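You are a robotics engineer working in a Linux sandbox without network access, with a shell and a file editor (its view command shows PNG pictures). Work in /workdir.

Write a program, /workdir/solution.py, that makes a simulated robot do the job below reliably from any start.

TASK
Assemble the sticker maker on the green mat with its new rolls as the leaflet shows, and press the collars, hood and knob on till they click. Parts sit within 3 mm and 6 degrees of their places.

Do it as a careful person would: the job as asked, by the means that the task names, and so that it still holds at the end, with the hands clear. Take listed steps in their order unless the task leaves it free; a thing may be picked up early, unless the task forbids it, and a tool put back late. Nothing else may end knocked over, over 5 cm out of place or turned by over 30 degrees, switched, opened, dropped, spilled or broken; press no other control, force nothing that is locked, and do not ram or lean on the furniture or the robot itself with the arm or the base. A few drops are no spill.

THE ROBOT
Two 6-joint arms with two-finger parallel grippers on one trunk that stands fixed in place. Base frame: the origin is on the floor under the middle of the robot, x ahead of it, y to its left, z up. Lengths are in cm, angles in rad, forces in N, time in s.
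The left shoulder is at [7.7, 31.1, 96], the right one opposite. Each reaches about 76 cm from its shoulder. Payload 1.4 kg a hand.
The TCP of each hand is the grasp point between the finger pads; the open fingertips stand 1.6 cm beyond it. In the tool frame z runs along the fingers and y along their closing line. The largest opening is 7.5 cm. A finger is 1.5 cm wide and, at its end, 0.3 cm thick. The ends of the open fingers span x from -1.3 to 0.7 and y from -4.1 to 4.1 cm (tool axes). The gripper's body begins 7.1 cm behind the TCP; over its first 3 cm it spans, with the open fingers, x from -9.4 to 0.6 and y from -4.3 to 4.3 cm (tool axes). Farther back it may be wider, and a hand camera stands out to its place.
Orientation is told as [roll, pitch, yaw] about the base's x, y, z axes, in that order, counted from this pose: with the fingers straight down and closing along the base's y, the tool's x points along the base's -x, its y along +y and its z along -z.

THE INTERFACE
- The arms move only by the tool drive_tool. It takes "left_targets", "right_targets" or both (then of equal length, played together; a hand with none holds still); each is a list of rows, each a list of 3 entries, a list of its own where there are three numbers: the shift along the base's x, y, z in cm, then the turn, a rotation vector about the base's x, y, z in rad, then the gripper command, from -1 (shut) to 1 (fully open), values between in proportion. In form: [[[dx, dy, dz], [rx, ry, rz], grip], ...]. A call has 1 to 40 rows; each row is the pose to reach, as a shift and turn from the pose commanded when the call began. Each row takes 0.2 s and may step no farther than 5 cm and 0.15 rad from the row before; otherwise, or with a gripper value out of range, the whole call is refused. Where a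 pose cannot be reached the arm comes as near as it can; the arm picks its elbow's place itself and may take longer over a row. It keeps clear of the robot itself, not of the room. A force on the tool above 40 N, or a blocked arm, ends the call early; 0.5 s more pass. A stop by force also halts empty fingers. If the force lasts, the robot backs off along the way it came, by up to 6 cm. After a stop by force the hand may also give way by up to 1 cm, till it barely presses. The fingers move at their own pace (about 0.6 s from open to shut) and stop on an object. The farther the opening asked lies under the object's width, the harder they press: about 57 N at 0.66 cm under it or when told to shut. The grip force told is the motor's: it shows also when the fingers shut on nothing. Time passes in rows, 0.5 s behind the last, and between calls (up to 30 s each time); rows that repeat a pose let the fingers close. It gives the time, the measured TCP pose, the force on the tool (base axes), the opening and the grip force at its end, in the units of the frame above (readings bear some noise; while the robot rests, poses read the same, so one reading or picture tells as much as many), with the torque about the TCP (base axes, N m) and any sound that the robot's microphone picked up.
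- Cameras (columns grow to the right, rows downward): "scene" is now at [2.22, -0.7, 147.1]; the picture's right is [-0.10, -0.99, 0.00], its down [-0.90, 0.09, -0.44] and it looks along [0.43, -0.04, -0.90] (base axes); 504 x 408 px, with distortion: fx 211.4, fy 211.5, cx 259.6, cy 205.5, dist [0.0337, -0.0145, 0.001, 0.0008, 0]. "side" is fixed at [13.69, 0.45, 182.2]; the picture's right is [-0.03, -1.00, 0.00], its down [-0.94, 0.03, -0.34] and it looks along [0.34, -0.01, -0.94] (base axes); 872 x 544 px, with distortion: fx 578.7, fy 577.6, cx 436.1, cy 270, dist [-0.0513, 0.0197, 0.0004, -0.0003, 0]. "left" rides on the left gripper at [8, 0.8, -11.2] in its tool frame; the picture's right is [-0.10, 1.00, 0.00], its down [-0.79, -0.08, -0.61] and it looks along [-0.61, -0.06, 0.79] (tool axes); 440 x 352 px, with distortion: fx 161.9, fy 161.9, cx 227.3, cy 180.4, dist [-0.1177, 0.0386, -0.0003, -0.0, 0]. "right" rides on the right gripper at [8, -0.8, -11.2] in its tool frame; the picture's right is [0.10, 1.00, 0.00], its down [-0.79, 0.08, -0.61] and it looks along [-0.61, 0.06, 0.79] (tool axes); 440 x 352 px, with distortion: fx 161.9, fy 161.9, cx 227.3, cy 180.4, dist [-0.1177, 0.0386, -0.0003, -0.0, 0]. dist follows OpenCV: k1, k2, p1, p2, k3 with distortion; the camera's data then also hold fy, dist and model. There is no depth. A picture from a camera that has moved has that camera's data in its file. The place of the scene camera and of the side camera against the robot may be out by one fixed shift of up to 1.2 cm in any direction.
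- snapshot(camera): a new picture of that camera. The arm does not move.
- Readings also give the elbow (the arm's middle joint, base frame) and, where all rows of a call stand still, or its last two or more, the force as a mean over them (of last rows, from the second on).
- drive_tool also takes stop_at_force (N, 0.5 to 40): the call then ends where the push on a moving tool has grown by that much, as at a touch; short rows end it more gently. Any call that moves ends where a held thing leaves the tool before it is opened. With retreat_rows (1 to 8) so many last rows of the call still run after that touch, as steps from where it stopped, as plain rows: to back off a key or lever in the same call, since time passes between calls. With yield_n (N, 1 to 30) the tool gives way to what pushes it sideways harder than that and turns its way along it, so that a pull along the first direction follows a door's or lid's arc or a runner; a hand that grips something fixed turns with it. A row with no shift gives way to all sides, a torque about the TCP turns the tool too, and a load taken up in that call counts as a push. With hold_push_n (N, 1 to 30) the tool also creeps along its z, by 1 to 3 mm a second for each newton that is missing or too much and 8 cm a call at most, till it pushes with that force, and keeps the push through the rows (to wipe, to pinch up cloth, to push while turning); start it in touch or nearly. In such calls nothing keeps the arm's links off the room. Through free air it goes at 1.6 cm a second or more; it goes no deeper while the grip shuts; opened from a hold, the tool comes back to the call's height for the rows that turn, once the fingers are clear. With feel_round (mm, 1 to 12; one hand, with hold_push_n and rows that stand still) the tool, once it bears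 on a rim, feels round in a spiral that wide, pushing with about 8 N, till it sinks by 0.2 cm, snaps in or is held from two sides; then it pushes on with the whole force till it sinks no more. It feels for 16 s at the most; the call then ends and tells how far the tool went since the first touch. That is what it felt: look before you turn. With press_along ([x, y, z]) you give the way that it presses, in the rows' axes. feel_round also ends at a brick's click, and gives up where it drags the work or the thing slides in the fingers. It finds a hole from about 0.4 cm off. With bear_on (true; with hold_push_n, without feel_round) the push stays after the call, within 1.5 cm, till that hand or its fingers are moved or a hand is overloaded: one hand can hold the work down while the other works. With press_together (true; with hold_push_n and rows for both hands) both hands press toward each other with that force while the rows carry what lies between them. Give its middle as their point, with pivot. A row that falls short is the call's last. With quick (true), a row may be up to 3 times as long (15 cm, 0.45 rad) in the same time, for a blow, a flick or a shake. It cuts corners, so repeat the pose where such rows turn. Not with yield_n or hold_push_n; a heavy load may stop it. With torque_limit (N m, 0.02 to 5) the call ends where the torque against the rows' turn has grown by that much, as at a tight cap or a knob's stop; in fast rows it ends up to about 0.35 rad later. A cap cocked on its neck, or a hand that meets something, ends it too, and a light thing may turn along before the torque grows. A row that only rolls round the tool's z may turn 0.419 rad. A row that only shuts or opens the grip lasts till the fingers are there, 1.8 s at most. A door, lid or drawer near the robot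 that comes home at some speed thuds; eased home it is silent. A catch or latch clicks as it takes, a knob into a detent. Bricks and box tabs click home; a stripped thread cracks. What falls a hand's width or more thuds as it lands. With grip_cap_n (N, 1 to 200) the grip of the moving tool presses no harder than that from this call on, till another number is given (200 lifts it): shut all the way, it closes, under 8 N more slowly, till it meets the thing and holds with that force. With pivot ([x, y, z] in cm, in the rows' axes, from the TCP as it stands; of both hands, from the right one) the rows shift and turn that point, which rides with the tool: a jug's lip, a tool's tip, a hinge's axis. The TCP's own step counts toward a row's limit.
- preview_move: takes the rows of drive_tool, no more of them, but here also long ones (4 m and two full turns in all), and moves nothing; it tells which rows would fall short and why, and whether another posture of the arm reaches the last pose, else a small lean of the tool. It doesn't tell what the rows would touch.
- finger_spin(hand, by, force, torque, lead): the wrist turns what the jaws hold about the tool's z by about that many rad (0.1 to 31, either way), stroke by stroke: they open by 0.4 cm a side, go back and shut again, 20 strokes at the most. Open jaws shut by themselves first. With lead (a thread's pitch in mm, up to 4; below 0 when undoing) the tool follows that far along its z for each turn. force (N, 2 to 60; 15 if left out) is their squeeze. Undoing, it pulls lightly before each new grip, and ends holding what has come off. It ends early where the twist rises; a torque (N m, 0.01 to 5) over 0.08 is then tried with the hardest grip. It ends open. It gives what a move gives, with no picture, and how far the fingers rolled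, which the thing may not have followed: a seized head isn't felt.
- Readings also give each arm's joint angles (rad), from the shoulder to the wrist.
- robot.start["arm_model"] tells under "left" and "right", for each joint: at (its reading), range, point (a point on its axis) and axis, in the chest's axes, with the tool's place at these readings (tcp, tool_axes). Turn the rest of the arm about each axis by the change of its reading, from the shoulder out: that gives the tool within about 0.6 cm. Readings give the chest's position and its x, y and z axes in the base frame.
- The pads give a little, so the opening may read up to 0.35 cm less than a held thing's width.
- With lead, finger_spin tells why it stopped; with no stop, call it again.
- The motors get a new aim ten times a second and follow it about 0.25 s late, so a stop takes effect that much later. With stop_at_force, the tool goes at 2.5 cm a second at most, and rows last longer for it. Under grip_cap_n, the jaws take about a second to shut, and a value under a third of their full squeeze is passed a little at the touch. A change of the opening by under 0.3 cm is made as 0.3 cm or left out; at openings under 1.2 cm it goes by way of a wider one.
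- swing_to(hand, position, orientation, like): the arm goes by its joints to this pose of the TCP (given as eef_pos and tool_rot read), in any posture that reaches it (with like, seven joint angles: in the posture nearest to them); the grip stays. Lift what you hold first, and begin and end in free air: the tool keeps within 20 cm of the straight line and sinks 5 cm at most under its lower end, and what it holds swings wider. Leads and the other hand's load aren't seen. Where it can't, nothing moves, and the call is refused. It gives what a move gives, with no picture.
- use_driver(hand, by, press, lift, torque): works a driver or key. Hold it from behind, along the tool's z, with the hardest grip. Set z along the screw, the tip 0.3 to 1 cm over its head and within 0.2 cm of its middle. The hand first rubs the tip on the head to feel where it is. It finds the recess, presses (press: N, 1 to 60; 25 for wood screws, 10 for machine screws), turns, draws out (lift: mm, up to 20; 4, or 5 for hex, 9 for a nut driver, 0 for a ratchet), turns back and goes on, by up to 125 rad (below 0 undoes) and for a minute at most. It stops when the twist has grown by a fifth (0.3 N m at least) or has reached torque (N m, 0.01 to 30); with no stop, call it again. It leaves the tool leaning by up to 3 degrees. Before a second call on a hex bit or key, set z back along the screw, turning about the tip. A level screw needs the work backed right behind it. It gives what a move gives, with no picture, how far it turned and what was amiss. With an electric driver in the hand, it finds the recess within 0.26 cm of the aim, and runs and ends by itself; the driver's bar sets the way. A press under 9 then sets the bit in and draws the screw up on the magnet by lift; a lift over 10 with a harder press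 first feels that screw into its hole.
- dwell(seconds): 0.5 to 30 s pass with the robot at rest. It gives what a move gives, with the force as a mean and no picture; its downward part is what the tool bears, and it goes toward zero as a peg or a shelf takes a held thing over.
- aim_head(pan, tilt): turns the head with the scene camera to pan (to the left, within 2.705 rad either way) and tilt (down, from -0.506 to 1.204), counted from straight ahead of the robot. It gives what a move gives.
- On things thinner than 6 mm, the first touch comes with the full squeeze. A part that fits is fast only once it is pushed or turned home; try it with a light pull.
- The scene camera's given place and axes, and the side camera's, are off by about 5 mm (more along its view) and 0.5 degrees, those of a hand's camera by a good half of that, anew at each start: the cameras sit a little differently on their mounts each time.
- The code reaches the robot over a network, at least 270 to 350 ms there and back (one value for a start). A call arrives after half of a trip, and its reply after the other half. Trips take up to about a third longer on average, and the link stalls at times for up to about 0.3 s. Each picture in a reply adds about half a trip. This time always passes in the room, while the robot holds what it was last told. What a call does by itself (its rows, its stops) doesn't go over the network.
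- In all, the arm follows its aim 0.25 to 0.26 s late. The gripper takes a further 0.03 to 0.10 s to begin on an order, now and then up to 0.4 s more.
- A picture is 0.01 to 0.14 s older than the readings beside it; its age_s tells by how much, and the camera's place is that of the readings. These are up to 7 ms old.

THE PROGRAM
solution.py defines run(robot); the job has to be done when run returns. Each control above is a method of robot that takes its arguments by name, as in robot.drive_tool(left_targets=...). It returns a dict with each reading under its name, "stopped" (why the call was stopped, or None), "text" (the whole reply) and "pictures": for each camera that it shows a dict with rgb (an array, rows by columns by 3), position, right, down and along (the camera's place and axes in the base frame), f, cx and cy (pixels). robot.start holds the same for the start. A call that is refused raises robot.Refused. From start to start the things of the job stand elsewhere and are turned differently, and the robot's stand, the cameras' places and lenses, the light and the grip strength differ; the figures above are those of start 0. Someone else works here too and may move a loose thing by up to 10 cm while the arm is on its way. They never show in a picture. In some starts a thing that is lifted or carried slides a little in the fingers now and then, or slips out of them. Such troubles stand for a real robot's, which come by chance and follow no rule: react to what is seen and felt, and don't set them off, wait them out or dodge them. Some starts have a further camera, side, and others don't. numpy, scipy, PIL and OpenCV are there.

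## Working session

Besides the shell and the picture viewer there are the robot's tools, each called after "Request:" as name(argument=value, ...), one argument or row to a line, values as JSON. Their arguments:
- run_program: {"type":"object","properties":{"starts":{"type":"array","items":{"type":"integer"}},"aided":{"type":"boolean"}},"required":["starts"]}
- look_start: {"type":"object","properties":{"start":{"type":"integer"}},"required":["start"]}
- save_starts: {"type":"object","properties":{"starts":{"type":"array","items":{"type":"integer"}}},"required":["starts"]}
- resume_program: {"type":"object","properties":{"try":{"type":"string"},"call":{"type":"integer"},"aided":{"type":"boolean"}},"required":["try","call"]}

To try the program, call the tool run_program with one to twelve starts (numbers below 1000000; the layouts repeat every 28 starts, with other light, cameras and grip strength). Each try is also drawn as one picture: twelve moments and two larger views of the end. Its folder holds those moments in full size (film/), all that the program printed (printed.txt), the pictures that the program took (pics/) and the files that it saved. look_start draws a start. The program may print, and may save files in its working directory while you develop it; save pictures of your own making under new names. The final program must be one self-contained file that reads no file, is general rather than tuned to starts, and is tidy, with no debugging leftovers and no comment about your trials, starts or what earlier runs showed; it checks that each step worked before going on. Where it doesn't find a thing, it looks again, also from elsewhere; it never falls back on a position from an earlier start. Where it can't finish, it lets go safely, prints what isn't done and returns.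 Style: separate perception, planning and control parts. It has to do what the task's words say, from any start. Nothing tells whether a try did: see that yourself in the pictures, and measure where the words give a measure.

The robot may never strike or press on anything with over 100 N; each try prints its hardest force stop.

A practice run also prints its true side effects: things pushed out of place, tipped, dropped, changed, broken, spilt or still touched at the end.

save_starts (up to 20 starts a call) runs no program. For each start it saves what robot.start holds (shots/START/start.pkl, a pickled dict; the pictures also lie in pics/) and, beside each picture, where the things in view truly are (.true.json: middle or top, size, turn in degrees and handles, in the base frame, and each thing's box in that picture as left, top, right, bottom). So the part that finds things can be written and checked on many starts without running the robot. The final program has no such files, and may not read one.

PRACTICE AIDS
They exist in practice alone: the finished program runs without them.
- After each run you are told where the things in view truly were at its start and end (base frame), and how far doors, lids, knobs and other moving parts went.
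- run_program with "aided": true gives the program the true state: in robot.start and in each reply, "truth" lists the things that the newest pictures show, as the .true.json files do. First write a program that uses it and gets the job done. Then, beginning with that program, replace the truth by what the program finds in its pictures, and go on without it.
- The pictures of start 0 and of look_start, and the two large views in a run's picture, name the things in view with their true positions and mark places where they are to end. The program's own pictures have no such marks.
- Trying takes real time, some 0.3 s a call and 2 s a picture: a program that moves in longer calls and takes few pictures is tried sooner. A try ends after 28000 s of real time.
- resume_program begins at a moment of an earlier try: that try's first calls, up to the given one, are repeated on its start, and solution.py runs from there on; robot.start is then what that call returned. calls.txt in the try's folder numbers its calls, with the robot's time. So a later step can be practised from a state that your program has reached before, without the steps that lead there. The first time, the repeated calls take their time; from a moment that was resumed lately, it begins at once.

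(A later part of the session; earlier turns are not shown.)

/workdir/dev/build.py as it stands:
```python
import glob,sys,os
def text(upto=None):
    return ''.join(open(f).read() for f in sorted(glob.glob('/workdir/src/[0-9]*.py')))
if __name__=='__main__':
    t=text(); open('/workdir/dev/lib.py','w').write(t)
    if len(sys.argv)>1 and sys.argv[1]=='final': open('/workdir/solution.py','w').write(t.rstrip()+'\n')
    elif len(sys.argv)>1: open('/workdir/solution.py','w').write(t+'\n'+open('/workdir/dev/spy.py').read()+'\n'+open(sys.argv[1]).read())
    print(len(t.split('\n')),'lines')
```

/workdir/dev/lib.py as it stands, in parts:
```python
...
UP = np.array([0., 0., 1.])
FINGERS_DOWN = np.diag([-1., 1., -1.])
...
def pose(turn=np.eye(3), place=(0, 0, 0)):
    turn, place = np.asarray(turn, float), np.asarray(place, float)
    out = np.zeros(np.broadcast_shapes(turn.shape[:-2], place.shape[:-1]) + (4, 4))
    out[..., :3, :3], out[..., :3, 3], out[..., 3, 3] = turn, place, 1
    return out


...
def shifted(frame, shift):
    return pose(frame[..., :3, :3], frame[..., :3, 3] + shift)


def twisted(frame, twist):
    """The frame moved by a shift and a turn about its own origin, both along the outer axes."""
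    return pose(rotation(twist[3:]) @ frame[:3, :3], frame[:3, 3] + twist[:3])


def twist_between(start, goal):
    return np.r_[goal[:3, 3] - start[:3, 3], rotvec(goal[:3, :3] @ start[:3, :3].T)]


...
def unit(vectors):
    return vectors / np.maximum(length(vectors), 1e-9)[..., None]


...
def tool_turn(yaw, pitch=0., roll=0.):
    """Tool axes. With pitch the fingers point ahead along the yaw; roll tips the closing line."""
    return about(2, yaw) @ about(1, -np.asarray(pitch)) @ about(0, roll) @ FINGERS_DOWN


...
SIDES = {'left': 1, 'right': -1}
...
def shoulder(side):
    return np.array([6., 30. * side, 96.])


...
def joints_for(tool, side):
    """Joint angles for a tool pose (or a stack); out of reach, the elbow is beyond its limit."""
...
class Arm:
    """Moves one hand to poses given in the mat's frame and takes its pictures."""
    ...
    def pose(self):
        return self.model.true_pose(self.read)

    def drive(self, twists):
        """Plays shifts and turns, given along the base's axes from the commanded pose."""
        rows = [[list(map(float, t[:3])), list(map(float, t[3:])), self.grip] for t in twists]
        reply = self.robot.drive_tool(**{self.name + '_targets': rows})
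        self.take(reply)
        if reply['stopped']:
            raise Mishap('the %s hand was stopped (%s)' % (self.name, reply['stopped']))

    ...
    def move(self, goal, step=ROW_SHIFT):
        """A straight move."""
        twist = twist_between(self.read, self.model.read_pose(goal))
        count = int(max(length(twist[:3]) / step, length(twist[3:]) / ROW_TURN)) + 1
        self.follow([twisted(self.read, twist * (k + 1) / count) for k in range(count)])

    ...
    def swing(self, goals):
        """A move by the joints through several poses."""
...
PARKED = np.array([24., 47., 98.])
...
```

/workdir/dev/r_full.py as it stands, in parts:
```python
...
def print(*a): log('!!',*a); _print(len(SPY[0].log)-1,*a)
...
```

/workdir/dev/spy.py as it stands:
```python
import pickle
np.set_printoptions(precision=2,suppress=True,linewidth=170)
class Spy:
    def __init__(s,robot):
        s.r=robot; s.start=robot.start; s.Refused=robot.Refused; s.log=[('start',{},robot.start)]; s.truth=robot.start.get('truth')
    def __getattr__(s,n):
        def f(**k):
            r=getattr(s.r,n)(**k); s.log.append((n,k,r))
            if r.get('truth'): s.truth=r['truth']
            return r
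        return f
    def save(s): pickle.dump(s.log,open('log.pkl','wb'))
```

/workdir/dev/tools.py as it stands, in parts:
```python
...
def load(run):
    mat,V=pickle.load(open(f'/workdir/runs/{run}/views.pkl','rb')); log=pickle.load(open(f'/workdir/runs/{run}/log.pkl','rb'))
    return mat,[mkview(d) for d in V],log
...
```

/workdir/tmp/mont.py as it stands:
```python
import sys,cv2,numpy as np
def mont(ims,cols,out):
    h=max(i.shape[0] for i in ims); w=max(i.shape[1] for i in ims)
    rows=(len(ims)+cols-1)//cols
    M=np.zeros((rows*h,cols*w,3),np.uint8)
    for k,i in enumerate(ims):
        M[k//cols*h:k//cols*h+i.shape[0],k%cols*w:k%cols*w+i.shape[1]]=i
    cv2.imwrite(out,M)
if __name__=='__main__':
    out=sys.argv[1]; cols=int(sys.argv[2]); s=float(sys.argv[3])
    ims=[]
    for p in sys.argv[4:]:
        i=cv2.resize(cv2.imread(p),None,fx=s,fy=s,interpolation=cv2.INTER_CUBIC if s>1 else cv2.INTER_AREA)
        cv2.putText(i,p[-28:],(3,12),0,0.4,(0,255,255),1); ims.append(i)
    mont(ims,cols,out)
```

```bash
cd /workdir/dev; cat > t23.py <<'E'
from tools import *
import sys
run=sys.argv[1]; name='left'; side=1
log=pickle.load(open(f'/workdir/runs/{run}/log.pkl','rb'))
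def rd(r): return pose(Rotation.from_euler('xyz',r[name+'_tool_rot']).as_matrix()@FINGERS_DOWN,r[name+'_eef_pos'])
cmd=rd(log[0][2]); pc=joints_for(cmd,side); res=[]
for i,(n,k,r) in enumerate(log[1:],1):
    if n=='drive_tool':
        row=k[name+'_targets'][-1]; cmd=twisted(cmd,np.r_[row[0],row[1]])
        if np.any(row[0]): c=joints_for(cmd,side); res.append([i,len(k[name+'_targets']),np.round(np.array(row[0])*10).astype(int),c-pc,c,None,None,r['text']]); pc=c
    res[-1][5]=joints_for(rd(r),side); res[-1][6]=r
for i,n,row,dc,c,q,r,t in res:
    print('%3d n%2d %-14s'%(i,n,row),'dc',' '.join('%6.1f'%x for x in dc*1e3),' q-c',' '.join('%6.1f'%x for x in (q-c)*1e3),'elb %.2f'%c[2],np.round(1e3*(np.array(r['left_joint angles'])[[0,1,3,4,5,6]]-q)).astype(int),'R'*('reach' in t))
E
python t23.py 019_start11; python t23.py 019_start7
```

```text
  1 n 6 [ 160 -173  -80] dc  299.4  777.9 -883.2  -90.9   -2.2 -201.0  q-c    0.6    7.8  -27.0   18.2    1.3    6.5 elb 0.70 [ 1  0 -1 -1  0  1] 
  3 n 1 [  0   0 -10]  dc    0.0  -12.5   63.1  -50.6    0.0    0.0  q-c    0.5   17.3  -13.6   13.3    0.9    6.5 elb 0.77 [-1 -1  0 -1  1  1] 
  9 n 1 [ 0  0 10]     dc    0.0   12.5  -63.1   50.6    0.0    0.0  q-c   -0.5    7.8  -15.3    5.5    1.1    5.4 elb 0.70 [ 0 -2  4 -2  0  0] 
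 15 n 1 [10  0  0]     dc   -9.9   86.6 -163.2   76.5   -2.0   -9.7  q-c    3.6   17.3  -42.7   21.5    3.4    6.4 elb 0.54 [-1 -2  6 -4  0 -1] 
 21 n 1 [-10   0   0]  dc    9.9  -86.6  163.2  -76.5    2.0    9.7  q-c   -2.6   28.5  -28.7   17.2    1.4   -1.5 elb 0.70 [ 1  1 -2  2  0 -1] 
 27 n 1 [0 3 0]        dc   -5.3  -12.1   22.4  -10.3   -1.1   -5.2  q-c   -0.5   22.0  -29.2   19.2    1.3    2.4 elb 0.73 [ 0  1 -1 -1  1  0] 
 33 n 1 [ 0  0 -3]     dc    0.0   -3.9   19.2  -15.3    0.0    0.0  q-c    0.6   16.2  -15.2   14.0    2.1    1.6 elb 0.74 [-1  0 -1 -1  0  1] 
 39 n 1 [2 0 0]        dc   -2.0   13.8  -25.4   11.6   -0.4   -1.9  q-c    1.4    3.7   -8.8    6.2    2.9    4.3 elb 0.72 [ 0  1  0 -1  0  0] 
 45 n 8 [  0   0 -10]  dc    0.0  -11.1   60.5  -49.4    0.0    0.0  q-c    0.7   14.2  -13.4   12.3    2.3    2.6 elb 0.78 [-1  0  2 -2  1  2] 
 49 n 8 [ 0  0 10]     dc    0.0   11.1  -60.5   49.4    0.0    0.0  q-c   -0.1    2.5   -9.8    3.3    2.4    1.9 elb 0.72 [ 0  2 -2  2  0  1] 
 53 n 8 [10  0  0]     dc   -9.7   83.2 -156.3   73.1   -1.9   -9.5  q-c    1.6   12.6  -33.1   16.5    4.1    5.5 elb 0.56 [ 0  1 -1  0 -1  0] 
 57 n 8 [-10   0   0]  dc    9.7  -83.2  156.3  -73.1    1.9    9.5  q-c   -3.7   10.5   -1.1    5.6    2.3   -2.6 elb 0.72 [ 0 -1  3  0  1  0] 
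 61 n10 [  0   0 -10]  dc    0.0  -11.1   60.5  -49.4    0.0    0.0  q-c   -1.2   10.9   -5.0    9.2    2.4   -2.1 elb 0.78 [ 0 -1  3 -1  0  1] 
 66 n10 [ 0  0 10]     dc    0.0   11.1  -60.5   49.4    0.0    0.0  q-c   -0.6    5.1  -13.8    6.7    2.1    0.4 elb 0.72 [ 0 -2  5 -3  1 -2] 
 71 n10 [10  0  0]     dc   -9.7   83.2 -156.3   73.1   -1.9   -9.5  q-c    2.4   -7.8    8.5   -6.7    3.3    6.3 elb 0.56 [ 0  3 -6  2  0  1] 
 76 n10 [-10   0   0]  dc    9.7  -83.2  156.3  -73.1    1.9    9.5  q-c   -1.2   14.4  -11.2   11.8    3.4   -2.1 elb 0.72 [ 0  1  1  1 -1  0] 
 81 n 1 [  0   0 -10]  dc    0.0  -11.1   60.5  -49.4    0.0    0.0  q-c   -1.4   12.5  -10.0   11.5    1.8   -0.3 elb 0.78 [ 0 -3  4 -4  1 -1] 
 86 n 1 [ 0  0 10]     dc    0.0   11.1  -60.5   49.4    0.0    0.0  q-c   -0.9    0.7   14.3   -7.0    1.5   -1.9 elb 0.72 [ 0 -2  2 -2  1  1] 
  1 n 5 [166 -61 -50]  dc  -18.3  665.0 -863.3   28.1   12.7 -518.5  q-c    2.6    7.1  -24.4   -0.7   -0.5    5.4 elb 0.70 [ 1  1  1 -1  0  0] 
  3 n 1 [  0   0 -10]  dc    0.0  -12.5   63.1  -50.6    0.0    0.0  q-c    2.4   34.4  -35.0   20.6    0.8    6.4 elb 0.77 [-1  1 -1  0 -1 -1] 
  9 n 1 [ 0  0 10]     dc    0.0   12.5  -63.1   50.6    0.0    0.0  q-c    1.8    7.0  -26.8    6.8   -1.0    3.7 elb 0.70 [-1  1 -1  2  0  1] 
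 15 n 1 [10  0  0]     dc   -9.9   86.6 -163.2   76.5   -2.0   -9.7  q-c    2.2   -3.7  -25.3 -123.0    0.7    3.5 elb 0.54 [ 0  2 -1  1  1  0] 
 21 n 1 [-10   0   0]  dc    9.9  -86.6  163.2  -76.5    2.0    9.7  q-c   -2.0   58.6  -49.4   26.8   -1.1   -2.8 elb 0.70 [ 0  1 -2  1  1  0] 
 27 n 1 [0 3 0]        dc   -5.3  -12.1   22.4  -10.3   -1.1   -5.2  q-c   -0.5   18.2  -25.7   17.5    0.2    1.5 elb 0.73 [ 0  2 -3  1  0  1] 
 33 n 1 [ 0  0 -3]     dc    0.0   -3.9   19.2  -15.3    0.0    0.0  q-c    1.3   14.4  -11.1   11.7    0.2    2.3 elb 0.74 [ 0  2 -3  1  0  1] 
 39 n 1 [2 0 0]        dc   -2.0   13.8  -25.4   11.6   -0.4   -1.9  q-c    2.1   -1.7    3.6   -0.8    1.0    5.0 elb 0.72 [-1  1 -1  1  0  0] 
 45 n 8 [  0   0 -10]  dc    0.0  -11.1   60.5  -49.4    0.0    0.0  q-c    2.3    9.8   -6.6    9.8    0.7    4.3 elb 0.78 [-1 -1  0 -1  0  0] 
 49 n 8 [ 0  0 10]     dc    0.0   11.1  -60.5   49.4    0.0    0.0  q-c    0.9  -11.2    7.9   -4.7    0.9    3.8 elb 0.72 [ 1  0  1 -1  0  1] 
 53 n 8 [10  0  0]     dc   -9.7   83.2 -156.3   73.1   -1.9   -9.5  q-c    3.8  -14.4   23.9  -64.5    3.3    4.6 elb 0.56 [0 0 0 0 0 1] 
 57 n 8 [-10   0   0]  dc    9.7  -83.2  156.3  -73.1    1.9    9.5  q-c    0.8   22.8   -4.9   18.2    1.9    1.8 elb 0.72 [-1  1 -2  1 -1 -1] 
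 61 n10 [  0   0 -10]  dc    0.0  -11.1   60.5  -49.4    0.0    0.0  q-c   -0.2    6.7   -1.3    7.6    2.0    0.8 elb 0.78 [ 0  2 -3  1 -1  0] 
 66 n10 [ 0  0 10]     dc    0.0   11.1  -60.5   49.4    0.0    0.0  q-c   -0.7   -8.4    7.3   -6.8    2.4    1.3 elb 0.72 [-1  2 -3  3 -1 -1] 
 71 n10 [10  0  0]     dc   -9.7   83.2 -156.3   73.1   -1.9   -9.5  q-c    4.3  -11.2   12.9  -72.7    4.1    7.0 elb 0.56 [ 0  4 -7  3 -1  0] 
 76 n10 [-10   0   0]  dc    9.7  -83.2  156.3  -73.1    1.9    9.5  q-c   -0.6   15.2  -11.0   12.8    1.5   -1.5 elb 0.72 [ 0  0  1  0 -1 -1] 
 81 n 1 [  0   0 -10]  dc    0.0  -11.1   60.5  -49.4    0.0    0.0  q-c   -0.1   23.8  -21.7   15.9    1.6   -1.1 elb 0.78 [ 0  2 -2  2 -1  0] 
 86 n 1 [ 0  0 10]     dc    0.0   11.1  -60.5   49.4    0.0    0.0  q-c    0.4    2.2  -13.5    0.3    2.0   -0.6 elb 0.72 [-1  1  0  0 -1 -1] 
```

```bash
cd /workdir/dev; python - <<'E'
import pickle
log=pickle.load(open('/workdir/runs/019_start7/log.pkl','rb'))
for i in (14,15,16,21,53): print(i,'; '.join(l for l in log[i][2]['text'].split('\n') if not l.startswith(('right','chest','head'))))
print([ (j['range'],j['at']) for j in log[0][2]['arm_model']['left']['joints']] if 'joints' in log[0][2]['arm_model']['left'] else log[0][2]['arm_model']['left'])
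log=pickle.load(open('/workdir/runs/018_start7/log.pkl','rb'))
for i,(n,k,r) in enumerate(log):
    if n=='drive_tool' and 'reach' in r['text']: print(i,[l for l in r['text'].split('\n') if 'reach' in l],r['left_joint angles' if 'left_targets' in k else 'right_joint angles'])
E
```

```text
14 time_s: 20.1; left_eef_pos: [48.23, 5.73, 92.35]; left_tool_rot: [-0.002, -0.213, -0.498]; left_wrist_force: [-2.8, 1.2, -0.2]; left_mean force: [-1.35, 0.9, -0.48]; left_ft_torque: [-0.01, 0.02, 0.01]; left_grip_width: 7.5; left_finger_force: 0.1; left_joint angles: [0.52, 0.934, 0.0, 0.675, 1.321, 1.574, 0.023]; left_elbow: [26.1, 18.4, 111.7]
15 time_s: 21.1; left_eef_pos: [51.25, 4.59, 92.58]; left_tool_rot: [-0.002, -0.313, -0.497]; left_wrist_force: [-4.0, 1.8, -2.3]; left_ft_torque: [-0.11, -0.19, 0.01]; left_grip_width: 7.5; left_finger_force: 0.1; left_joint angles: [0.511, 1.019, 0.0, 0.513, 1.299, 1.574, 0.012]; left_elbow: [27.29, 17.99, 109.81]; left joints allow a turn about the tool's z of: [2.094, -2.094]
16 time_s: 22.4; left_eef_pos: [51.91, 4.22, 93.13]; left_tool_rot: [-0.002, -0.351, -0.498]; left_wrist_force: [-4.0, 1.7, -2.4]; left_mean force: [-4.95, 2.51, -2.12]; left_ft_torque: [-0.12, -0.24, 0.01]; left_grip_width: 7.5; left_finger_force: 0.1; left_joint angles: [0.511, 1.009, 0.0, 0.515, 1.267, 1.574, 0.012]; left_elbow: [27.2, 18.1, 110.1]
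21 time_s: 28.8; left_eef_pos: [48.73, 5.69, 91.11]; left_tool_rot: [0.0, -0.204, -0.499]; left_wrist_force: [3.9, -2.2, 1.5]; left_ft_torque: [0.02, -0.05, -0.03]; left_grip_width: 7.5; left_finger_force: 0.1; left_joint angles: [0.517, 0.974, 0.0, 0.651, 1.314, 1.574, 0.017]; left_elbow: [26.71, 18.21, 110.93]; left joints allow a turn about the tool's z of: [2.094, -2.094]
53 time_s: 74.0; left_eef_pos: [50.14, 5.6, 91.83]; left_tool_rot: [0.002, -0.253, -0.499]; left_wrist_force: [-3.4, 1.4, -2.2]; left_mean force: [-3.75, 2.16, -1.53]; left_ft_torque: [-0.05, -0.09, -0.01]; left_grip_width: 7.5; left_finger_force: 0.1; left_joint angles: [0.506, 0.991, 0.0, 0.588, 1.307, 1.574, 0.007]; left_elbow: [27.1, 18.29, 110.4]; left joints allow a turn about the tool's z of: [2.094, -2.094]
{'at': [0.53756, 0.26215, 0.0, 1.56556, 1.28491, 1.5619, 0.53739], 'range': [[-2.58309, 3.01942], [-1.53589, 2.05949], [0.0, 0.0], [0.03491, 3.05433], [-1.53589, 1.53589], [0.03491, 3.10669], [-2.05949, 2.05949]], 'point': [[6.0, 30.0, -4.09], [7.72, 28.97, 0.0], [7.72, 28.97, 0.0], [13.59, 25.47, 25.5], [35.26, 12.56, 25.07], [38.83, 10.43, 17.79], [35.51, 12.37, 14.15]], 'axis': [[0.0, 0.0, -1.0], [0.512, 0.859, 0.0], [0.0, 0.0, 0.0], [0.512, 0.859, 0.0], [0.512, 0.859, 0.0], [0.8586, -0.5118, 0.0289], [-0.0202, 0.0224, 0.9995]], 'slides': [False, False, False, False, False, False, False], 'tcp': [31.38, 12.08, 0.96], 'tool_axes': [[-0.9998, 0.0, -0.0202], [0.0005, 0.9997, -0.0224], [0.0202, -0.0224, -0.9995]]}
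183 ['right hand out of reach, approached as far as the arm can: row 1 (row 1: joint 4 at its end (1 is at the shoulder); short by 1.2 cm and 0.07 rad)'] [0.668, 1.333, 0.0, 0.464, 1.461, 1.721, -0.888]
184 ['right hand out of reach, approached as far as the arm can: row 1 (row 1: joint 4 at its end (1 is at the shoulder); short by 0.5 cm and 0.017 rad)'] [0.668, 1.323, 0.0, 0.483, 1.464, 1.714, -0.888]
185 ['right hand out of reach, approached as far as the arm can: row 1 (row 1: joint 4 at its end (1 is at the shoulder); short by 0.6 cm and 0.017 rad)'] [0.668, 1.321, 0.0, 0.483, 1.464, 1.714, -0.888]
187 ['right hand out of reach, approached as far as the arm can: row 1 (row 1: joint 4 at its end (1 is at the shoulder); short by 0.5 cm and 0.035 rad)'] [0.67, 1.326, 0.0, 0.469, 1.463, 1.7, -0.859]
188 ['right hand out of reach, approached as far as the arm can: row 1 (row 1: joint 4 at its end (1 is at the shoulder); short by 0.6 cm and 0.035 rad)'] [0.67, 1.312, 0.0, 0.506, 1.47, 1.698, -0.855]
189 ['right hand out of reach, approached as far as the arm can: row 1 (row 1: joint 4 at its end (1 is at the shoulder); short by 0.8 cm and 0.035 rad)'] [0.672, 1.299, 0.0, 0.524, 1.47, 1.689, -0.841]
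193 ['right hand out of reach, approached as far as the arm can: row 1 (row 1: joint 4 at its end (1 is at the shoulder); short by 0.8 cm and 0.035 rad)'] [0.674, 1.306, 0.0, 0.487, 1.466, 1.684, -0.838]
195 ['right hand out of reach, approached as far as the arm can: row 1 (row 1: joint 4 at its end (1 is at the shoulder); short by 0.7 cm and 0.017 rad)'] [0.675, 1.286, 0.0, 0.532, 1.475, 1.684, -0.833]
196 ['right hand out of reach, approached as far as the arm can: row 1 (row 1: joint 4 at its end (1 is at the shoulder); short by 0.8 cm and 0.017 rad)'] [0.675, 1.295, 0.0, 0.501, 1.468, 1.684, -0.826]
296 ['right hand out of reach, approached as far as the arm can: row 1 (row 1: joint 4 at its end (1 is at the shoulder); short by 1.0 cm and 0.0 rad)'] [0.644, 0.958, 0.0, 0.599, 1.496, 1.534, -0.639]
297 ['right hand out of reach, approached as far as the arm can: row 1 (row 1: joint 4 at its end (1 is at the shoulder); short by 0.5 cm and 0.0 rad)'] [0.642, 0.953, 0.0, 0.611, 1.494, 1.531, -0.644]
298 ['right hand out of reach, approached as far as the arm can: row 1 (row 1: joint 4 at its end (1 is at the shoulder); short by 0.7 cm and 0.0 rad)'] [0.644, 0.934, 0.0, 0.641, 1.501, 1.532, -0.642]
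299 ['right hand out of reach, approached as far as the arm can: row 1 (row 1: joint 4 at its end (1 is at the shoulder); short by 0.7 cm and 0.0 rad)'] [0.644, 0.93, 0.0, 0.639, 1.501, 1.532, -0.642]
```

View /workdir/runs/019_start7/film.png

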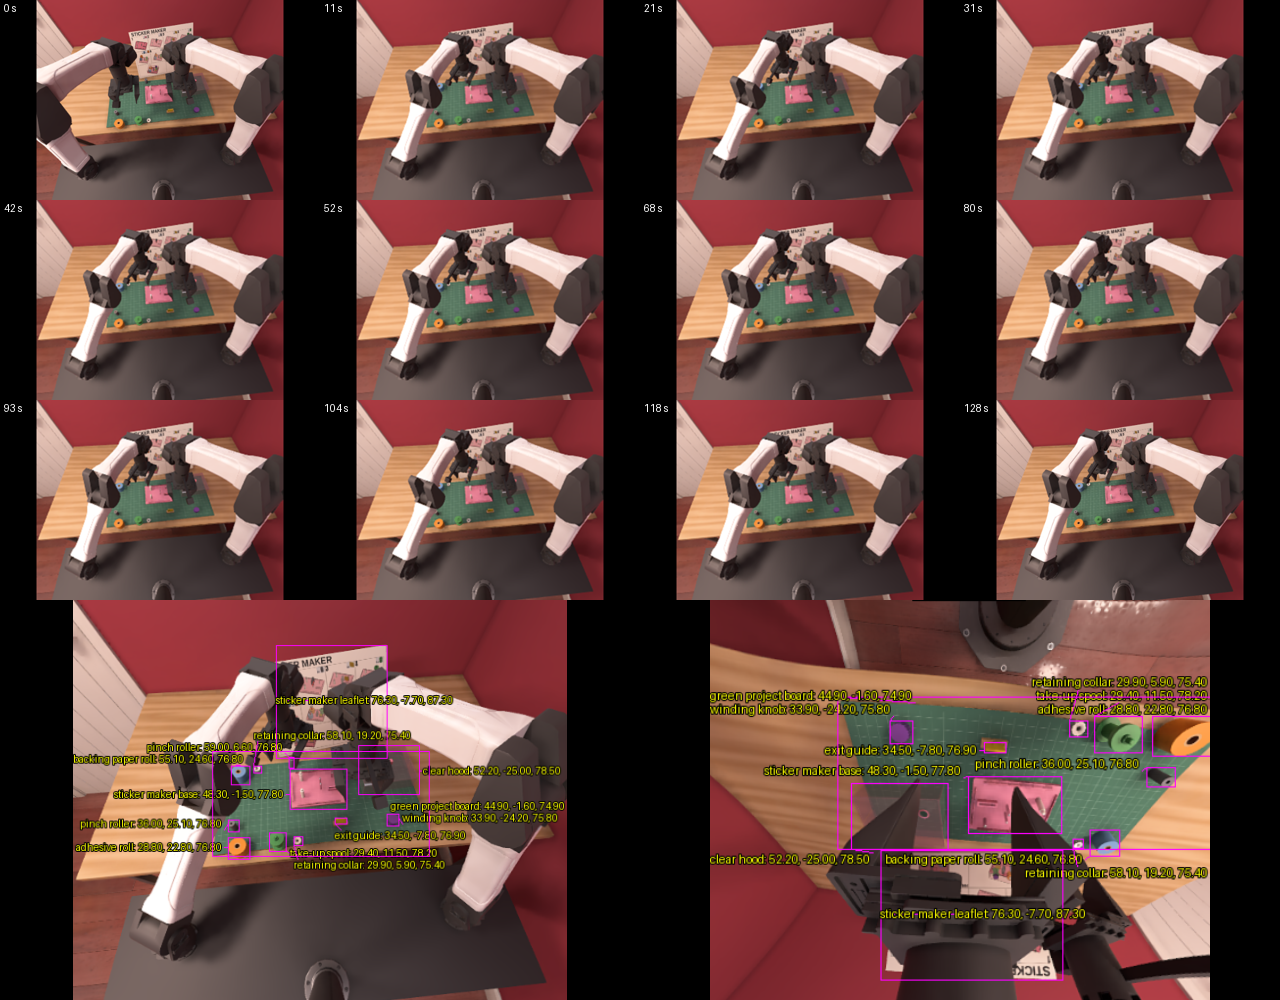

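```bash
cd /workdir/dev; cat > r_sys.py <<'E'
def run(robot):
    robot=Spy(robot); arms=[Arm(robot,n) for n in SIDES]; f=open('log.txt','w')
    for a in arms: a.swing([pose(tool_turn(0),PARKED*[1,a.side,1])])
    arm=arms[0]; rng=np.random.default_rng(0); tip=pose(place=(0,0,2.5))
    for place,pitch in (([38,10,86],.1),([48,4,86],.3)):
        goal=pose(tool_turn(-.5,pitch),place)
        arm.swing([shifted(goal,2*UP)]); arm.move(goal,1.)
        tang=np.r_[np.cross(UP,unit((goal[:3,3]-shoulder(1))*[1,1,0])),0,0,0]; up=np.r_[UP,0,0,0]
        for mode in ('settle','updown','side','sideslow'):
            errs=[]
            for k in range(12):
                if k%4==0: target=shifted(goal,np.r_[rng.uniform(-.2,.2,2),0])
                c=twist_between(arm.read@tip,target@tip); c[3:]=0; c[2]*=.5
                if mode=='settle': rows=[c,c,c]
                elif mode=='updown': rows=[c+.8*up,c+.8*up,c+.4*up,c,c,c]
                elif mode=='side': rows=[c+.8*up+.6*tang,c+.8*up+.6*tang,c+.8*up,c+.4*up,c,c,c]
                else: rows=[c+.8*up+.6*tang,c+.8*up+.6*tang,c+.8*up+.3*tang,c+.8*up,c+.6*up,c+.4*up,c+.2*up,c,c,c]
                arm.drive(rows); e=twist_between(target@tip,arm.read@tip)[:3]*10
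                errs.append([e@np.cross(tang[:3],UP),e@tang[:3],e[2]])
            errs=np.array(errs)
            f.write('%s %-8s elb %.2f rms %s\n   r %s\n   t %s\n'%(place,mode,joints_for(arm.read,1)[2],np.sqrt((errs**2).mean(0)),np.round(errs[:,0],1),np.round(errs[:,1],1)))
    robot.save()
E
python build.py r_sys.py
```

```text
1891 lines
```

Request:
run_program(
  starts=[11,7,2],
  aided=true,
)

```text
start 11: the program ran to its end; ended at 221 s after 102 calls; force stops 0; side effects: none; picture: runs/020_start11/film.png
truly, at the start (base frame, cm): sticker maker base middle [43.7, 4.6, 77.8], turned -90.0 degrees; adhesive roll middle [55.9, 31.1, 76.8], turned -30.0 degrees; pinch roller middle [35.0, 36.5, 76.8], turned 179.0 degrees; backing paper roll middle [24.7, 33.4, 76.8], turned 93.0 degrees; pinch roller middle [42.8, 29.6, 76.8], turned 131.0 degrees; take-up spool middle [25.6, -8.1, 78.2], turned -14.0 degrees; exit guide middle [29.8, -1.5, 76.9], turned -90.0 degrees; retaining collar middle [32.3, 24.7, 75.4], turned 76.0 degrees; retaining collar middle [34.2, 18.4, 75.4], turned 119.0 degrees; clear hood middle [46.4, -17.5, 78.5], turned -90.0 degrees; winding knob middle [33.0, -7.4, 75.8], turned 52.0 degrees; green project board middle [40.2, 4.6, 74.9], turned -90.0 degrees
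truly, at the end (base frame, cm): sticker maker base middle [45.1, 13.8, 77.8], turned -96.0 degrees; adhesive roll middle [55.9, 31.1, 76.8], turned -30.0 degrees; pinch roller middle [35.0, 36.5, 76.8], turned 179.0 degrees; backing paper roll middle [24.7, 33.4, 76.8], turned 93.0 degrees; pinch roller middle [42.8, 29.6, 76.8], turned 131.0 degrees; take-up spool middle [25.6, -8.1, 78.2], turned -14.0 degrees; exit guide middle [29.8, -1.5, 76.9], turned -90.0 degrees; retaining collar middle [32.3, 24.7, 75.4], turned 76.0 degrees; retaining collar middle [34.2, 18.4, 75.4], turned 119.0 degrees; clear hood middle [46.4, -17.5, 78.5], turned -90.0 degrees; winding knob middle [33.0, -7.4, 75.8], turned 52.0 degrees; green project board middle [40.2, 4.6, 74.9], turned -90.0 degrees; sticker maker leaflet middle [72.2, 0.8, 87.3], turned -94.0 degrees

start 7: the program ran to its end; ended at 219 s after 102 calls; force stops 0; side effects: none; picture: runs/020_start7/film.png
truly, at the start (base frame, cm): sticker maker base middle [48.3, -1.5, 77.8], turned -89.0 degrees; adhesive roll middle [28.8, 22.8, 76.8], turned -123.0 degrees; pinch roller middle [36.0, 25.1, 76.8], turned -92.0 degrees; backing paper roll middle [55.1, 24.6, 76.8], turned -88.0 degrees; pinch roller middle [59.0, 6.6, 76.8], turned 175.0 degrees; take-up spool middle [29.4, 11.5, 78.2], turned 166.0 degrees; exit guide middle [34.5, -7.8, 76.9], turned -89.0 degrees; retaining collar middle [29.9, 5.9, 75.4], turned -78.0 degrees; retaining collar middle [58.1, 19.2, 75.4], turned 43.0 degrees; clear hood middle [52.2, -25.0, 78.5], turned 95.0 degrees; winding knob middle [33.9, -24.2, 75.8], turned -174.0 degrees; green project board middle [44.9, -1.6, 74.9], turned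 -89.0 degrees
truly, at the end (base frame, cm): sticker maker base middle [48.3, -1.5, 77.8], turned -89.0 degrees; adhesive roll middle [28.8, 22.8, 76.8], turned -123.0 degrees; pinch roller middle [36.0, 25.1, 76.8], turned -92.0 degrees; backing paper roll middle [55.1, 24.6, 76.8], turned -88.0 degrees; pinch roller middle [59.0, 6.6, 76.8], turned 175.0 degrees; take-up spool middle [29.4, 11.5, 78.2], turned 166.0 degrees; exit guide middle [34.5, -7.8, 76.9], turned -89.0 degrees; retaining collar middle [29.9, 5.9, 75.4], turned -78.0 degrees; retaining collar middle [58.1, 19.2, 75.4], turned 43.0 degrees; clear hood middle [52.2, -25.0, 78.5], turned 95.0 degrees; winding knob middle [33.9, -24.2, 75.8], turned -174.0 degrees; green project board middle [44.9, -1.6, 74.9], turned -89.0 degrees; sticker maker leaflet middle [76.3, -7.7, 87.3], turned -81.0 degrees

start 2: the program ran to its end; ended at 221 s after 102 calls; force stops 0; side effects: none; picture: runs/020_start2/film.png
truly, at the start (base frame, cm): sticker maker base middle [42.7, -4.9, 77.8], turned -90.0 degrees; adhesive roll middle [56.4, 10.8, 76.6], turned -103.0 degrees; pinch roller middle [45.6, 13.7, 76.8], turned 63.0 degrees; backing paper roll middle [27.9, 23.1, 76.8], turned -180.0 degrees; pinch roller middle [38.3, 18.7, 76.8], turned -102.0 degrees; take-up spool middle [54.2, -6.3, 78.2], turned -102.0 degrees; exit guide middle [28.7, -10.8, 76.9], turned -90.0 degrees; retaining collar middle [36.5, 23.1, 75.4], turned 88.0 degrees; retaining collar middle [52.7, -0.1, 75.4], turned 84.0 degrees; clear hood middle [43.6, -28.7, 78.5], turned 0.0 degrees; winding knob middle [29.7, -28.6, 75.8], turned 161.0 degrees; green project board middle [39.3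, -4.9, 74.9], turned -90.0 degrees; sticker maker leaflet middle [72.0, -10.7, 87.3], turned -88.0 degrees
truly, at the end (base frame, cm): sticker maker base middle [42.7, -4.9, 77.8], turned -90.0 degrees; adhesive roll middle [56.4, 10.8, 76.6], turned -103.0 degrees; pinch roller middle [45.6, 13.7, 76.8], turned 63.0 degrees; backing paper roll middle [27.9, 23.1, 76.8], turned -180.0 degrees; pinch roller middle [38.3, 18.7, 76.8], turned -102.0 degrees; take-up spool middle [54.2, -6.3, 78.2], turned -102.0 degrees; exit guide middle [28.7, -10.8, 76.9], turned -90.0 degrees; retaining collar middle [36.5, 23.1, 75.4], turned 88.0 degrees; retaining collar middle [52.7, -0.1, 75.4], turned 84.0 degrees; clear hood middle [43.6, -28.7, 78.5], turned 0.0 degrees; winding knob middle [29.7, -28.6, 75.8], turned 161.0 degrees; green project board middle [39.3, -4.9, 74.9], turned -90.0 degrees; sticker maker leaflet middle [72.0, -10.7, 87.3], turned -88.0 degrees
```

```bash
cd /workdir/runs; for d in 020_*; do echo $d; cat $d/log.txt; done
```

```text
020_start11
[38, 10, 86] settle   elb 1.58 rms [0.57 0.59 0.77]
   r [-0.3 -0.4 -0.4  0.1  0.3  0.3  0.3 -1.4 -0.3  0.7  0.8 -0.2]
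   t [ 0.6 -0.4 -0.5 -0.2 -0.1  0.   0.   0.2 -1.7 -0.   0.5  0.3]
[38, 10, 86] updown   elb 1.59 rms [0.78 0.65 1.49]
   r [-0.2  1.4 -1.1  0.2  0.1 -0.3 -0.1  0.3  0.2  0.1  0.7 -1.8]
   t [ 1.1  0.  -0.7 -0.2 -0.2 -0.6  0.2 -0.1  1.5  0.1 -0.3 -0.7]
[38, 10, 86] side     elb 1.58 rms [1.08 0.51 1.21]
   r [ 0.3 -0.1  1.2 -0.1 -0.1 -0.7 -0.1 -0.3  2.1 -2.4  1.2 -0.6]
   t [ 0.7  0.3 -0.5  0.6 -0.2  0.6 -0.4 -0.7  0.8  0.1 -0.3  0.3]
[38, 10, 86] sideslow elb 1.59 rms [0.86 0.53 1.06]
   r [-1.2  1.7 -0.5  1.1 -1.3  0.4 -0.   0.3  0.2  0.5 -0.3 -1. ]
   t [-0.6  0.2  0.2  0.3 -0.8 -0.4 -0.4  1.4 -0.  -0.3 -0.1  0.3]
[48, 4, 86] settle   elb 1.10 rms [0.23 0.5  0.82]
   r [-0.1 -0.2  0.  -0.1  0.2  0.1  0.1  0.2 -0.6 -0.2 -0.1 -0. ]
   t [-0.2 -0.1  0.1  0.1 -1.3 -0.2 -0.2 -0.   0.8  0.6  0.1  0.1]
[48, 4, 86] updown   elb 1.10 rms [0.85 0.46 2.31]
   r [-0.2  1.1 -1.4 -0.1  0.3 -0.2  1.2 -1.2  1.2 -0.4  0.6 -0.7]
   t [ 1.   0.1 -0.4 -0.7 -0.5  0.5  0.2 -0.1  0.3  0.3  0.2 -0.2]
[48, 4, 86] side     elb 1.08 rms [0.85 0.8  1.68]
   r [-0.3  0.3  0.4  0.2  0.  -1.4  2.  -1.1 -0.2 -0.  -0.9  0.5]
   t [ 1.7 -0.1 -1.  -0.3  0.5 -0.7  1.2  0.   0.5 -0.7 -0.7  0.6]
[48, 4, 86] sideslow elb 1.10 rms [0.46 0.47 1.25]
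   r [ 0.2 -0.5  0.6  0.5 -0.7  0.3 -0.4 -0.5  0.6 -0.4 -0.1  0.3]
   t [-0.2 -0.  -0.2  0.5 -0.5  0.5  0.4  0.5 -0.9 -0.5  0.5 -0.1]
020_start2
[38, 10, 86] settle   elb 1.58 rms [0.98 0.78 1.35]
   r [-0.8 -0.9 -0.9  1.1 -0.7 -0.8  1.1  1.  -1.1 -1.4  0.9  0.8]
   t [ 0.1 -0.  -0.  -0.4  0.4  0.4  0.3 -0.1 -2.5 -0.   0.4  0.2]
[38, 10, 86] updown   elb 1.59 rms [1.28 0.3  1.6 ]
   r [ 0.7 -1.5  2.1 -0.9  0.  -0.3  0.7  0.6 -0.6  0.1  1.6 -2.8]
   t [ 0.8 -0.1  0.   0.3 -0.1 -0.1  0.1 -0.3  0.4 -0.1 -0.3 -0.2]
[38, 10, 86] side     elb 1.59 rms [1.08 0.71 1.14]
   r [ 1.   0.7  0.9 -2.1 -0.   1.1 -0.7  0.6 -0.4 -0.3  1.5 -1.6]
   t [ 1.3 -0.7  0.7 -0.2 -0.  -0.   0.3 -0.3 -0.1 -0.7  1.4 -0.9]
[38, 10, 86] sideslow elb 1.59 rms [1.14 0.64 0.93]
   r [-0.9  1.  -0.1  0.1 -0.4  1.2 -1.6  1.7  0.3 -2.1  1.5  0. ]
   t [ 0.6 -0.7 -0.1  0.6 -0.4 -0.1  0.3 -0.5  0.9  0.6  0.2 -1.5]
[48, 4, 86] settle   elb 1.10 rms [0.57 0.49 1.42]
   r [ 0.1 -0.1 -0.2 -0.  -0.3  0.6  0.5 -0.8 -0.6 -0.6  1.2  0.3]
   t [ 0.  -0.1 -0.1 -0.2 -0.8  0.6  0.4  0.1  1.2  0.6  0.2  0.2]
[48, 4, 86] updown   elb 1.12 rms [0.87 0.23 2.4 ]
   r [-0.5 -0.5  0.5  0.  -0.2 -0.1  0.2 -0.9  1.8 -1.1  1.4 -1.1]
   t [-0.  -0.4  0.  -0.6 -0.1  0.  -0.1 -0.1 -0.2  0.1  0.   0.1]
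[48, 4, 86] side     elb 1.10 rms [1.25 0.67 1.69]
   r [-0.3  0.3 -1.2  0.9  0.6 -0.1 -2.2  1.5  0.8 -2.3  1.5  0.8]
   t [ 1.1 -0.   0.2 -0.2 -0.1  0.1  0.8 -1.4  1.2 -0.3  0.4 -0.2]
[48, 4, 86] sideslow elb 1.11 rms [0.9  0.49 1.54]
   r [-1.1 -0.4  1.8 -1.6  0.1  0.5 -0.  -0.3 -0.2  0.2 -0.2  1.5]
   t [-0.6 -0.2  1.  -0.3  0.3 -0.5  0.2  0.2 -0.6 -0.2  0.8 -0.3]
020_start7
[38, 10, 86] settle   elb 1.59 rms [1.01 0.92 2.22]
   r [-0.2 -0.6 -1.7  0.7  0.2 -0.3 -0.2 -1.5  1.4  1.5 -1.4 -0.1]
   t [ 0.  -0.1 -0.1 -0.1  1.2  0.2 -0.1 -0.7 -2.6  1.   0.6  0.2]
[38, 10, 86] updown   elb 1.59 rms [2.13 0.46 2.06]
   r [ 2.5 -1.5  2.3 -2.4  1.5 -2.2  2.4 -2.   2.1 -2.5  2.1 -1.6]
   t [ 0.5 -0.3 -0.3 -0.1 -0.2 -0.2  0.6  0.2  1.2 -0.4  0.1  0. ]
[38, 10, 86] side     elb 1.58 rms [1.59 0.64 1.88]
   r [ 1.3 -1.3  1.1 -0.2 -1.  -0.3  1.7 -0.4 -1.5  2.2 -3.5  1.5]
   t [ 0.8 -0.9  0.2 -0.2  0.  -0.3  0.8 -0.9  0.1  0.2  0.9 -1. ]
[38, 10, 86] sideslow elb 1.60 rms [0.87 0.44 0.92]
   r [ 1.5 -1.8  0.4 -0.4  0.3  0.4  0.1  1.4 -0.6  0.4 -0.2 -0.8]
   t [-0.4  0.5  0.4  0.1 -0.2  0.2 -0.1 -0.3  0.6 -0.9  0.5  0.4]
[48, 4, 86] settle   elb 1.11 rms [1.5  0.57 2.11]
   r [ 2.9 -2.7  1.1  1.2 -1.9  1.3 -0.9 -0.7 -0.1  1.1  0.7 -0.6]
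   t [-0.3 -0.5 -0.1 -0.3 -1.2 -0.5  0.4 -0.1  0.8  0.5  0.3  0.9]
[48, 4, 86] updown   elb 1.09 rms [1.9  0.51 3.46]
   r [-0.6  0.6  1.1 -1.6 -0.8 -1.2  3.7 -2.6  1.2  0.9 -2.9  2.4]
   t [-1.1  0.  -0.4  0.3 -0.2  1.  -0.4 -0.4  0.5 -0.2 -0.3  0.1]
[48, 4, 86] side     elb 1.11 rms [1.14 0.43 2.21]
   r [-1.7  1.1 -0.8  1.9  0.6 -1.5  1.1 -0.5 -0.6  1.2 -1.2  0.2]
   t [ 0.1  0.6  0.5  0.3 -0.7 -0.2  0.2  0.5  0.5 -0.  -0.8  0.1]
[48, 4, 86] sideslow elb 1.10 rms [2.08 0.82 3.5 ]
   r [-0.1  0.2 -0.9  0.1 -1.   2.7 -2.4  2.8 -3.   2.8 -2.5  2.5]
   t [ 0.5 -1.2 -1.   0.5  0.4  0.6 -0.2 -0.1  0.8  0.  -0.1 -2. ]
```

```bash
cd /workdir/dev; cat > t24.py <<'E'
from tools import *
name='left'; side=1; tip=pose(place=(0,0,2.5))
def rd(r): return pose(Rotation.from_euler('xyz',r[name+'_tool_rot']).as_matrix()@FINGERS_DOWN,r[name+'_eef_pos'])
for run in ('020_start11','020_start2','020_start7'):
    log=pickle.load(open(f'/workdir/runs/{run}/log.pkl','rb')); cmd=rd(log[0][2]); D=[]
    for i,(n,k,r) in enumerate(log[1:],1):
        if n=='drive_tool' and 'left_targets' in k:
            rows=k['left_targets']; row=rows[-1]; cmd=twisted(cmd,np.r_[row[0],row[1]])
            rad=unit((cmd[:3,3]-shoulder(1))*[1,1,0]); B=np.array([rad,np.cross(UP,rad),UP])
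            D.append((len(rows),B@row[0]*10,B@twist_between(cmd@tip,rd(r)@tip)[:3]*10,(joints_for(rd(r),1)-joints_for(cmd,1))*1e3))
    print(run)
    for nrows in (3,6,7,10):
        idx=[i for i in range(3,len(D)) if D[i][0]==nrows==D[i-1][0] and abs(D[i][1]).max()<6]
        for ax in range(3):
            y=np.array([D[i][2][ax] for i in idx]); X=np.array([[D[i][1][ax],D[i-1][2][ax],1] for i in idx]); b=np.linalg.lstsq(X,y,rcond=None)[0]
            print('  rows',nrows,'rtz'[ax],'sd %.2f'%y.std(),'coef c,d1,1',b,'res %.2f'%(y-X@b).std())
    if run.endswith('7'):
        for d in D[14:28]: print(d[0],d[1],d[2],np.round(d[3],0))
E
python t24.py
```

```text
020_start11
  rows 3 r sd 0.42 coef c,d1,1 [-0.23  0.34  0.04] res 0.34
  rows 3 t sd 0.84 coef c,d1,1 [-0.32  0.79 -0.18] res 0.24
  rows 3 z sd 1.48 coef c,d1,1 [-0.4   0.81 -0.03] res 0.47
  rows 6 r sd 0.68 coef c,d1,1 [0.22 0.33 0.13] res 0.60
  rows 6 t sd 0.56 coef c,d1,1 [-0.46  0.53 -0.3 ] res 0.25
  rows 6 z sd 1.66 coef c,d1,1 [0.14 0.23 1.81] res 1.64
  rows 7 r sd 0.67 coef c,d1,1 [ 0.11 -0.05  0.19] res 0.65
  rows 7 t sd 0.50 coef c,d1,1 [-0.08  0.28  0.5 ] res 0.46
  rows 7 z sd 1.37 coef c,d1,1 [-0.39  0.04  1.6 ] res 1.33
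  rows 10 r sd 0.55 coef c,d1,1 [0.3  0.52 0.03] res 0.47
  rows 10 t sd 0.55 coef c,d1,1 [0.05 0.6  0.27] res 0.45
  rows 10 z sd 1.41 coef c,d1,1 [0.83 0.78 0.39] res 1.14
020_start2
  rows 3 r sd 0.81 coef c,d1,1 [-0.21  0.42  0.03] res 0.67
  rows 3 t sd 1.01 coef c,d1,1 [-0.39  0.78 -0.18] res 0.30
  rows 3 z sd 2.41 coef c,d1,1 [-0.64  0.8   0.16] res 0.95
  rows 6 r sd 0.71 coef c,d1,1 [ 0.17 -0.12  0.6 ] res 0.65
  rows 6 t sd 0.30 coef c,d1,1 [-0.11  0.7  -0.33] res 0.16
  rows 6 z sd 1.80 coef c,d1,1 [-0.4  -0.08  2.08] res 1.78
  rows 7 r sd 0.86 coef c,d1,1 [-0.14 -0.12  0.5 ] res 0.85
  rows 7 t sd 0.47 coef c,d1,1 [ 0.22  0.25 -0.02] res 0.45
  rows 7 z sd 1.13 coef c,d1,1 [-1.6  -1.11  4.29] res 1.03
  rows 10 r sd 0.67 coef c,d1,1 [0.23 0.05 0.19] res 0.65
  rows 10 t sd 0.53 coef c,d1,1 [ 0.14  0.55 -0.09] res 0.47
  rows 10 z sd 1.21 coef c,d1,1 [0.86 0.51 0.96] res 1.16
020_start7
  rows 3 r sd 0.91 coef c,d1,1 [ 0.16  0.26 -0.25] res 0.88
  rows 3 t sd 0.99 coef c,d1,1 [-0.34  0.7  -0.05] res 0.44
  rows 3 z sd 1.53 coef c,d1,1 [ 0.18 -0.01 -0.48] res 1.51
  rows 6 r sd 1.22 coef c,d1,1 [0.34 0.15 0.03] res 1.04
  rows 6 t sd 0.74 coef c,d1,1 [-0.18  0.82 -0.03] res 0.40
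  rows 6 z sd 2.40 coef c,d1,1 [ 0.6  -0.01  1.28] res 2.23
  rows 7 r sd 0.87 coef c,d1,1 [0.37 0.32 0.07] res 0.82
  rows 7 t sd 0.74 coef c,d1,1 [0.09 0.79 0.15] res 0.51
  rows 7 z sd 1.76 coef c,d1,1 [1.3  0.68 0.3 ] res 1.67
  rows 10 r sd 0.99 coef c,d1,1 [ 0.64  0.39 -0.02] res 0.59
  rows 10 t sd 0.58 coef c,d1,1 [-0.07  0.32  0.32] res 0.53
  rows 10 z sd 2.16 coef c,d1,1 [1.92 0.43 0.49] res 1.33
3 [ 1.41 -0.63  0.3 ] [-1.01 -1.01  0.59] [ 0. -4.  3.  1. -4.  1.]
6 [-0.22 -1.26 -0.15] [ 1.47 -0.55  2.66] [-1. -2. -8.  6. -4. -0.]
6 [-2.48 -0.47 -1.11] [-0.05 -0.8  -0.05] [-0.  4. -5.  5. -5. -1.]
6 [1.52 0.25 0.8 ] [ 2.24 -1.16  2.37] [  1.   1. -12.   7.  -4.   1.]
6 [-2.28  0.36 -0.81] [-0.12 -1.26  1.26] [ 1. -1. -3.  5. -4.  1.]
6 [1.71 0.66 0.15] [ 1.35 -1.47  3.24] [ 2. -5. -6.  5. -4.  3.]
6 [-1.48  0.21 -0.91] [-0.9  -1.64 -0.37] [ 2. -2.  5. -2. -4.  3.]
6 [2.25 0.17 1.35] [ 1.55 -1.05  2.91] [ 1. -6. -3.  1. -4.  2.]
6 [-2.44 -0.6  -0.97] [-0.43 -0.87  0.14] [-0.  3. -5.  7. -4.  1.]
6 [ 4.88 -2.74  0.9 ] [1.73 0.33 4.17] [ -3.  -5. -10.   9.  -4.  -2.]
6 [-2.15 -1.21 -1.56] [-0.8  -0.09  0.6 ] [-2.  0. -2.  6. -5. -3.]
6 [2.53 0.42 1.  ] [1.32 0.04 3.93] [-2. -6. -7.  7. -4. -0.]
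6 [-2.12 -0.13 -1.16] [-0.24  0.09  0.77] [-2. -1. -1.  3. -4. -0.]
7 [1.63 0.15 1.  ] [1.09 0.9  3.99] [-4. -5. -9. 10. -4. -3.]
```

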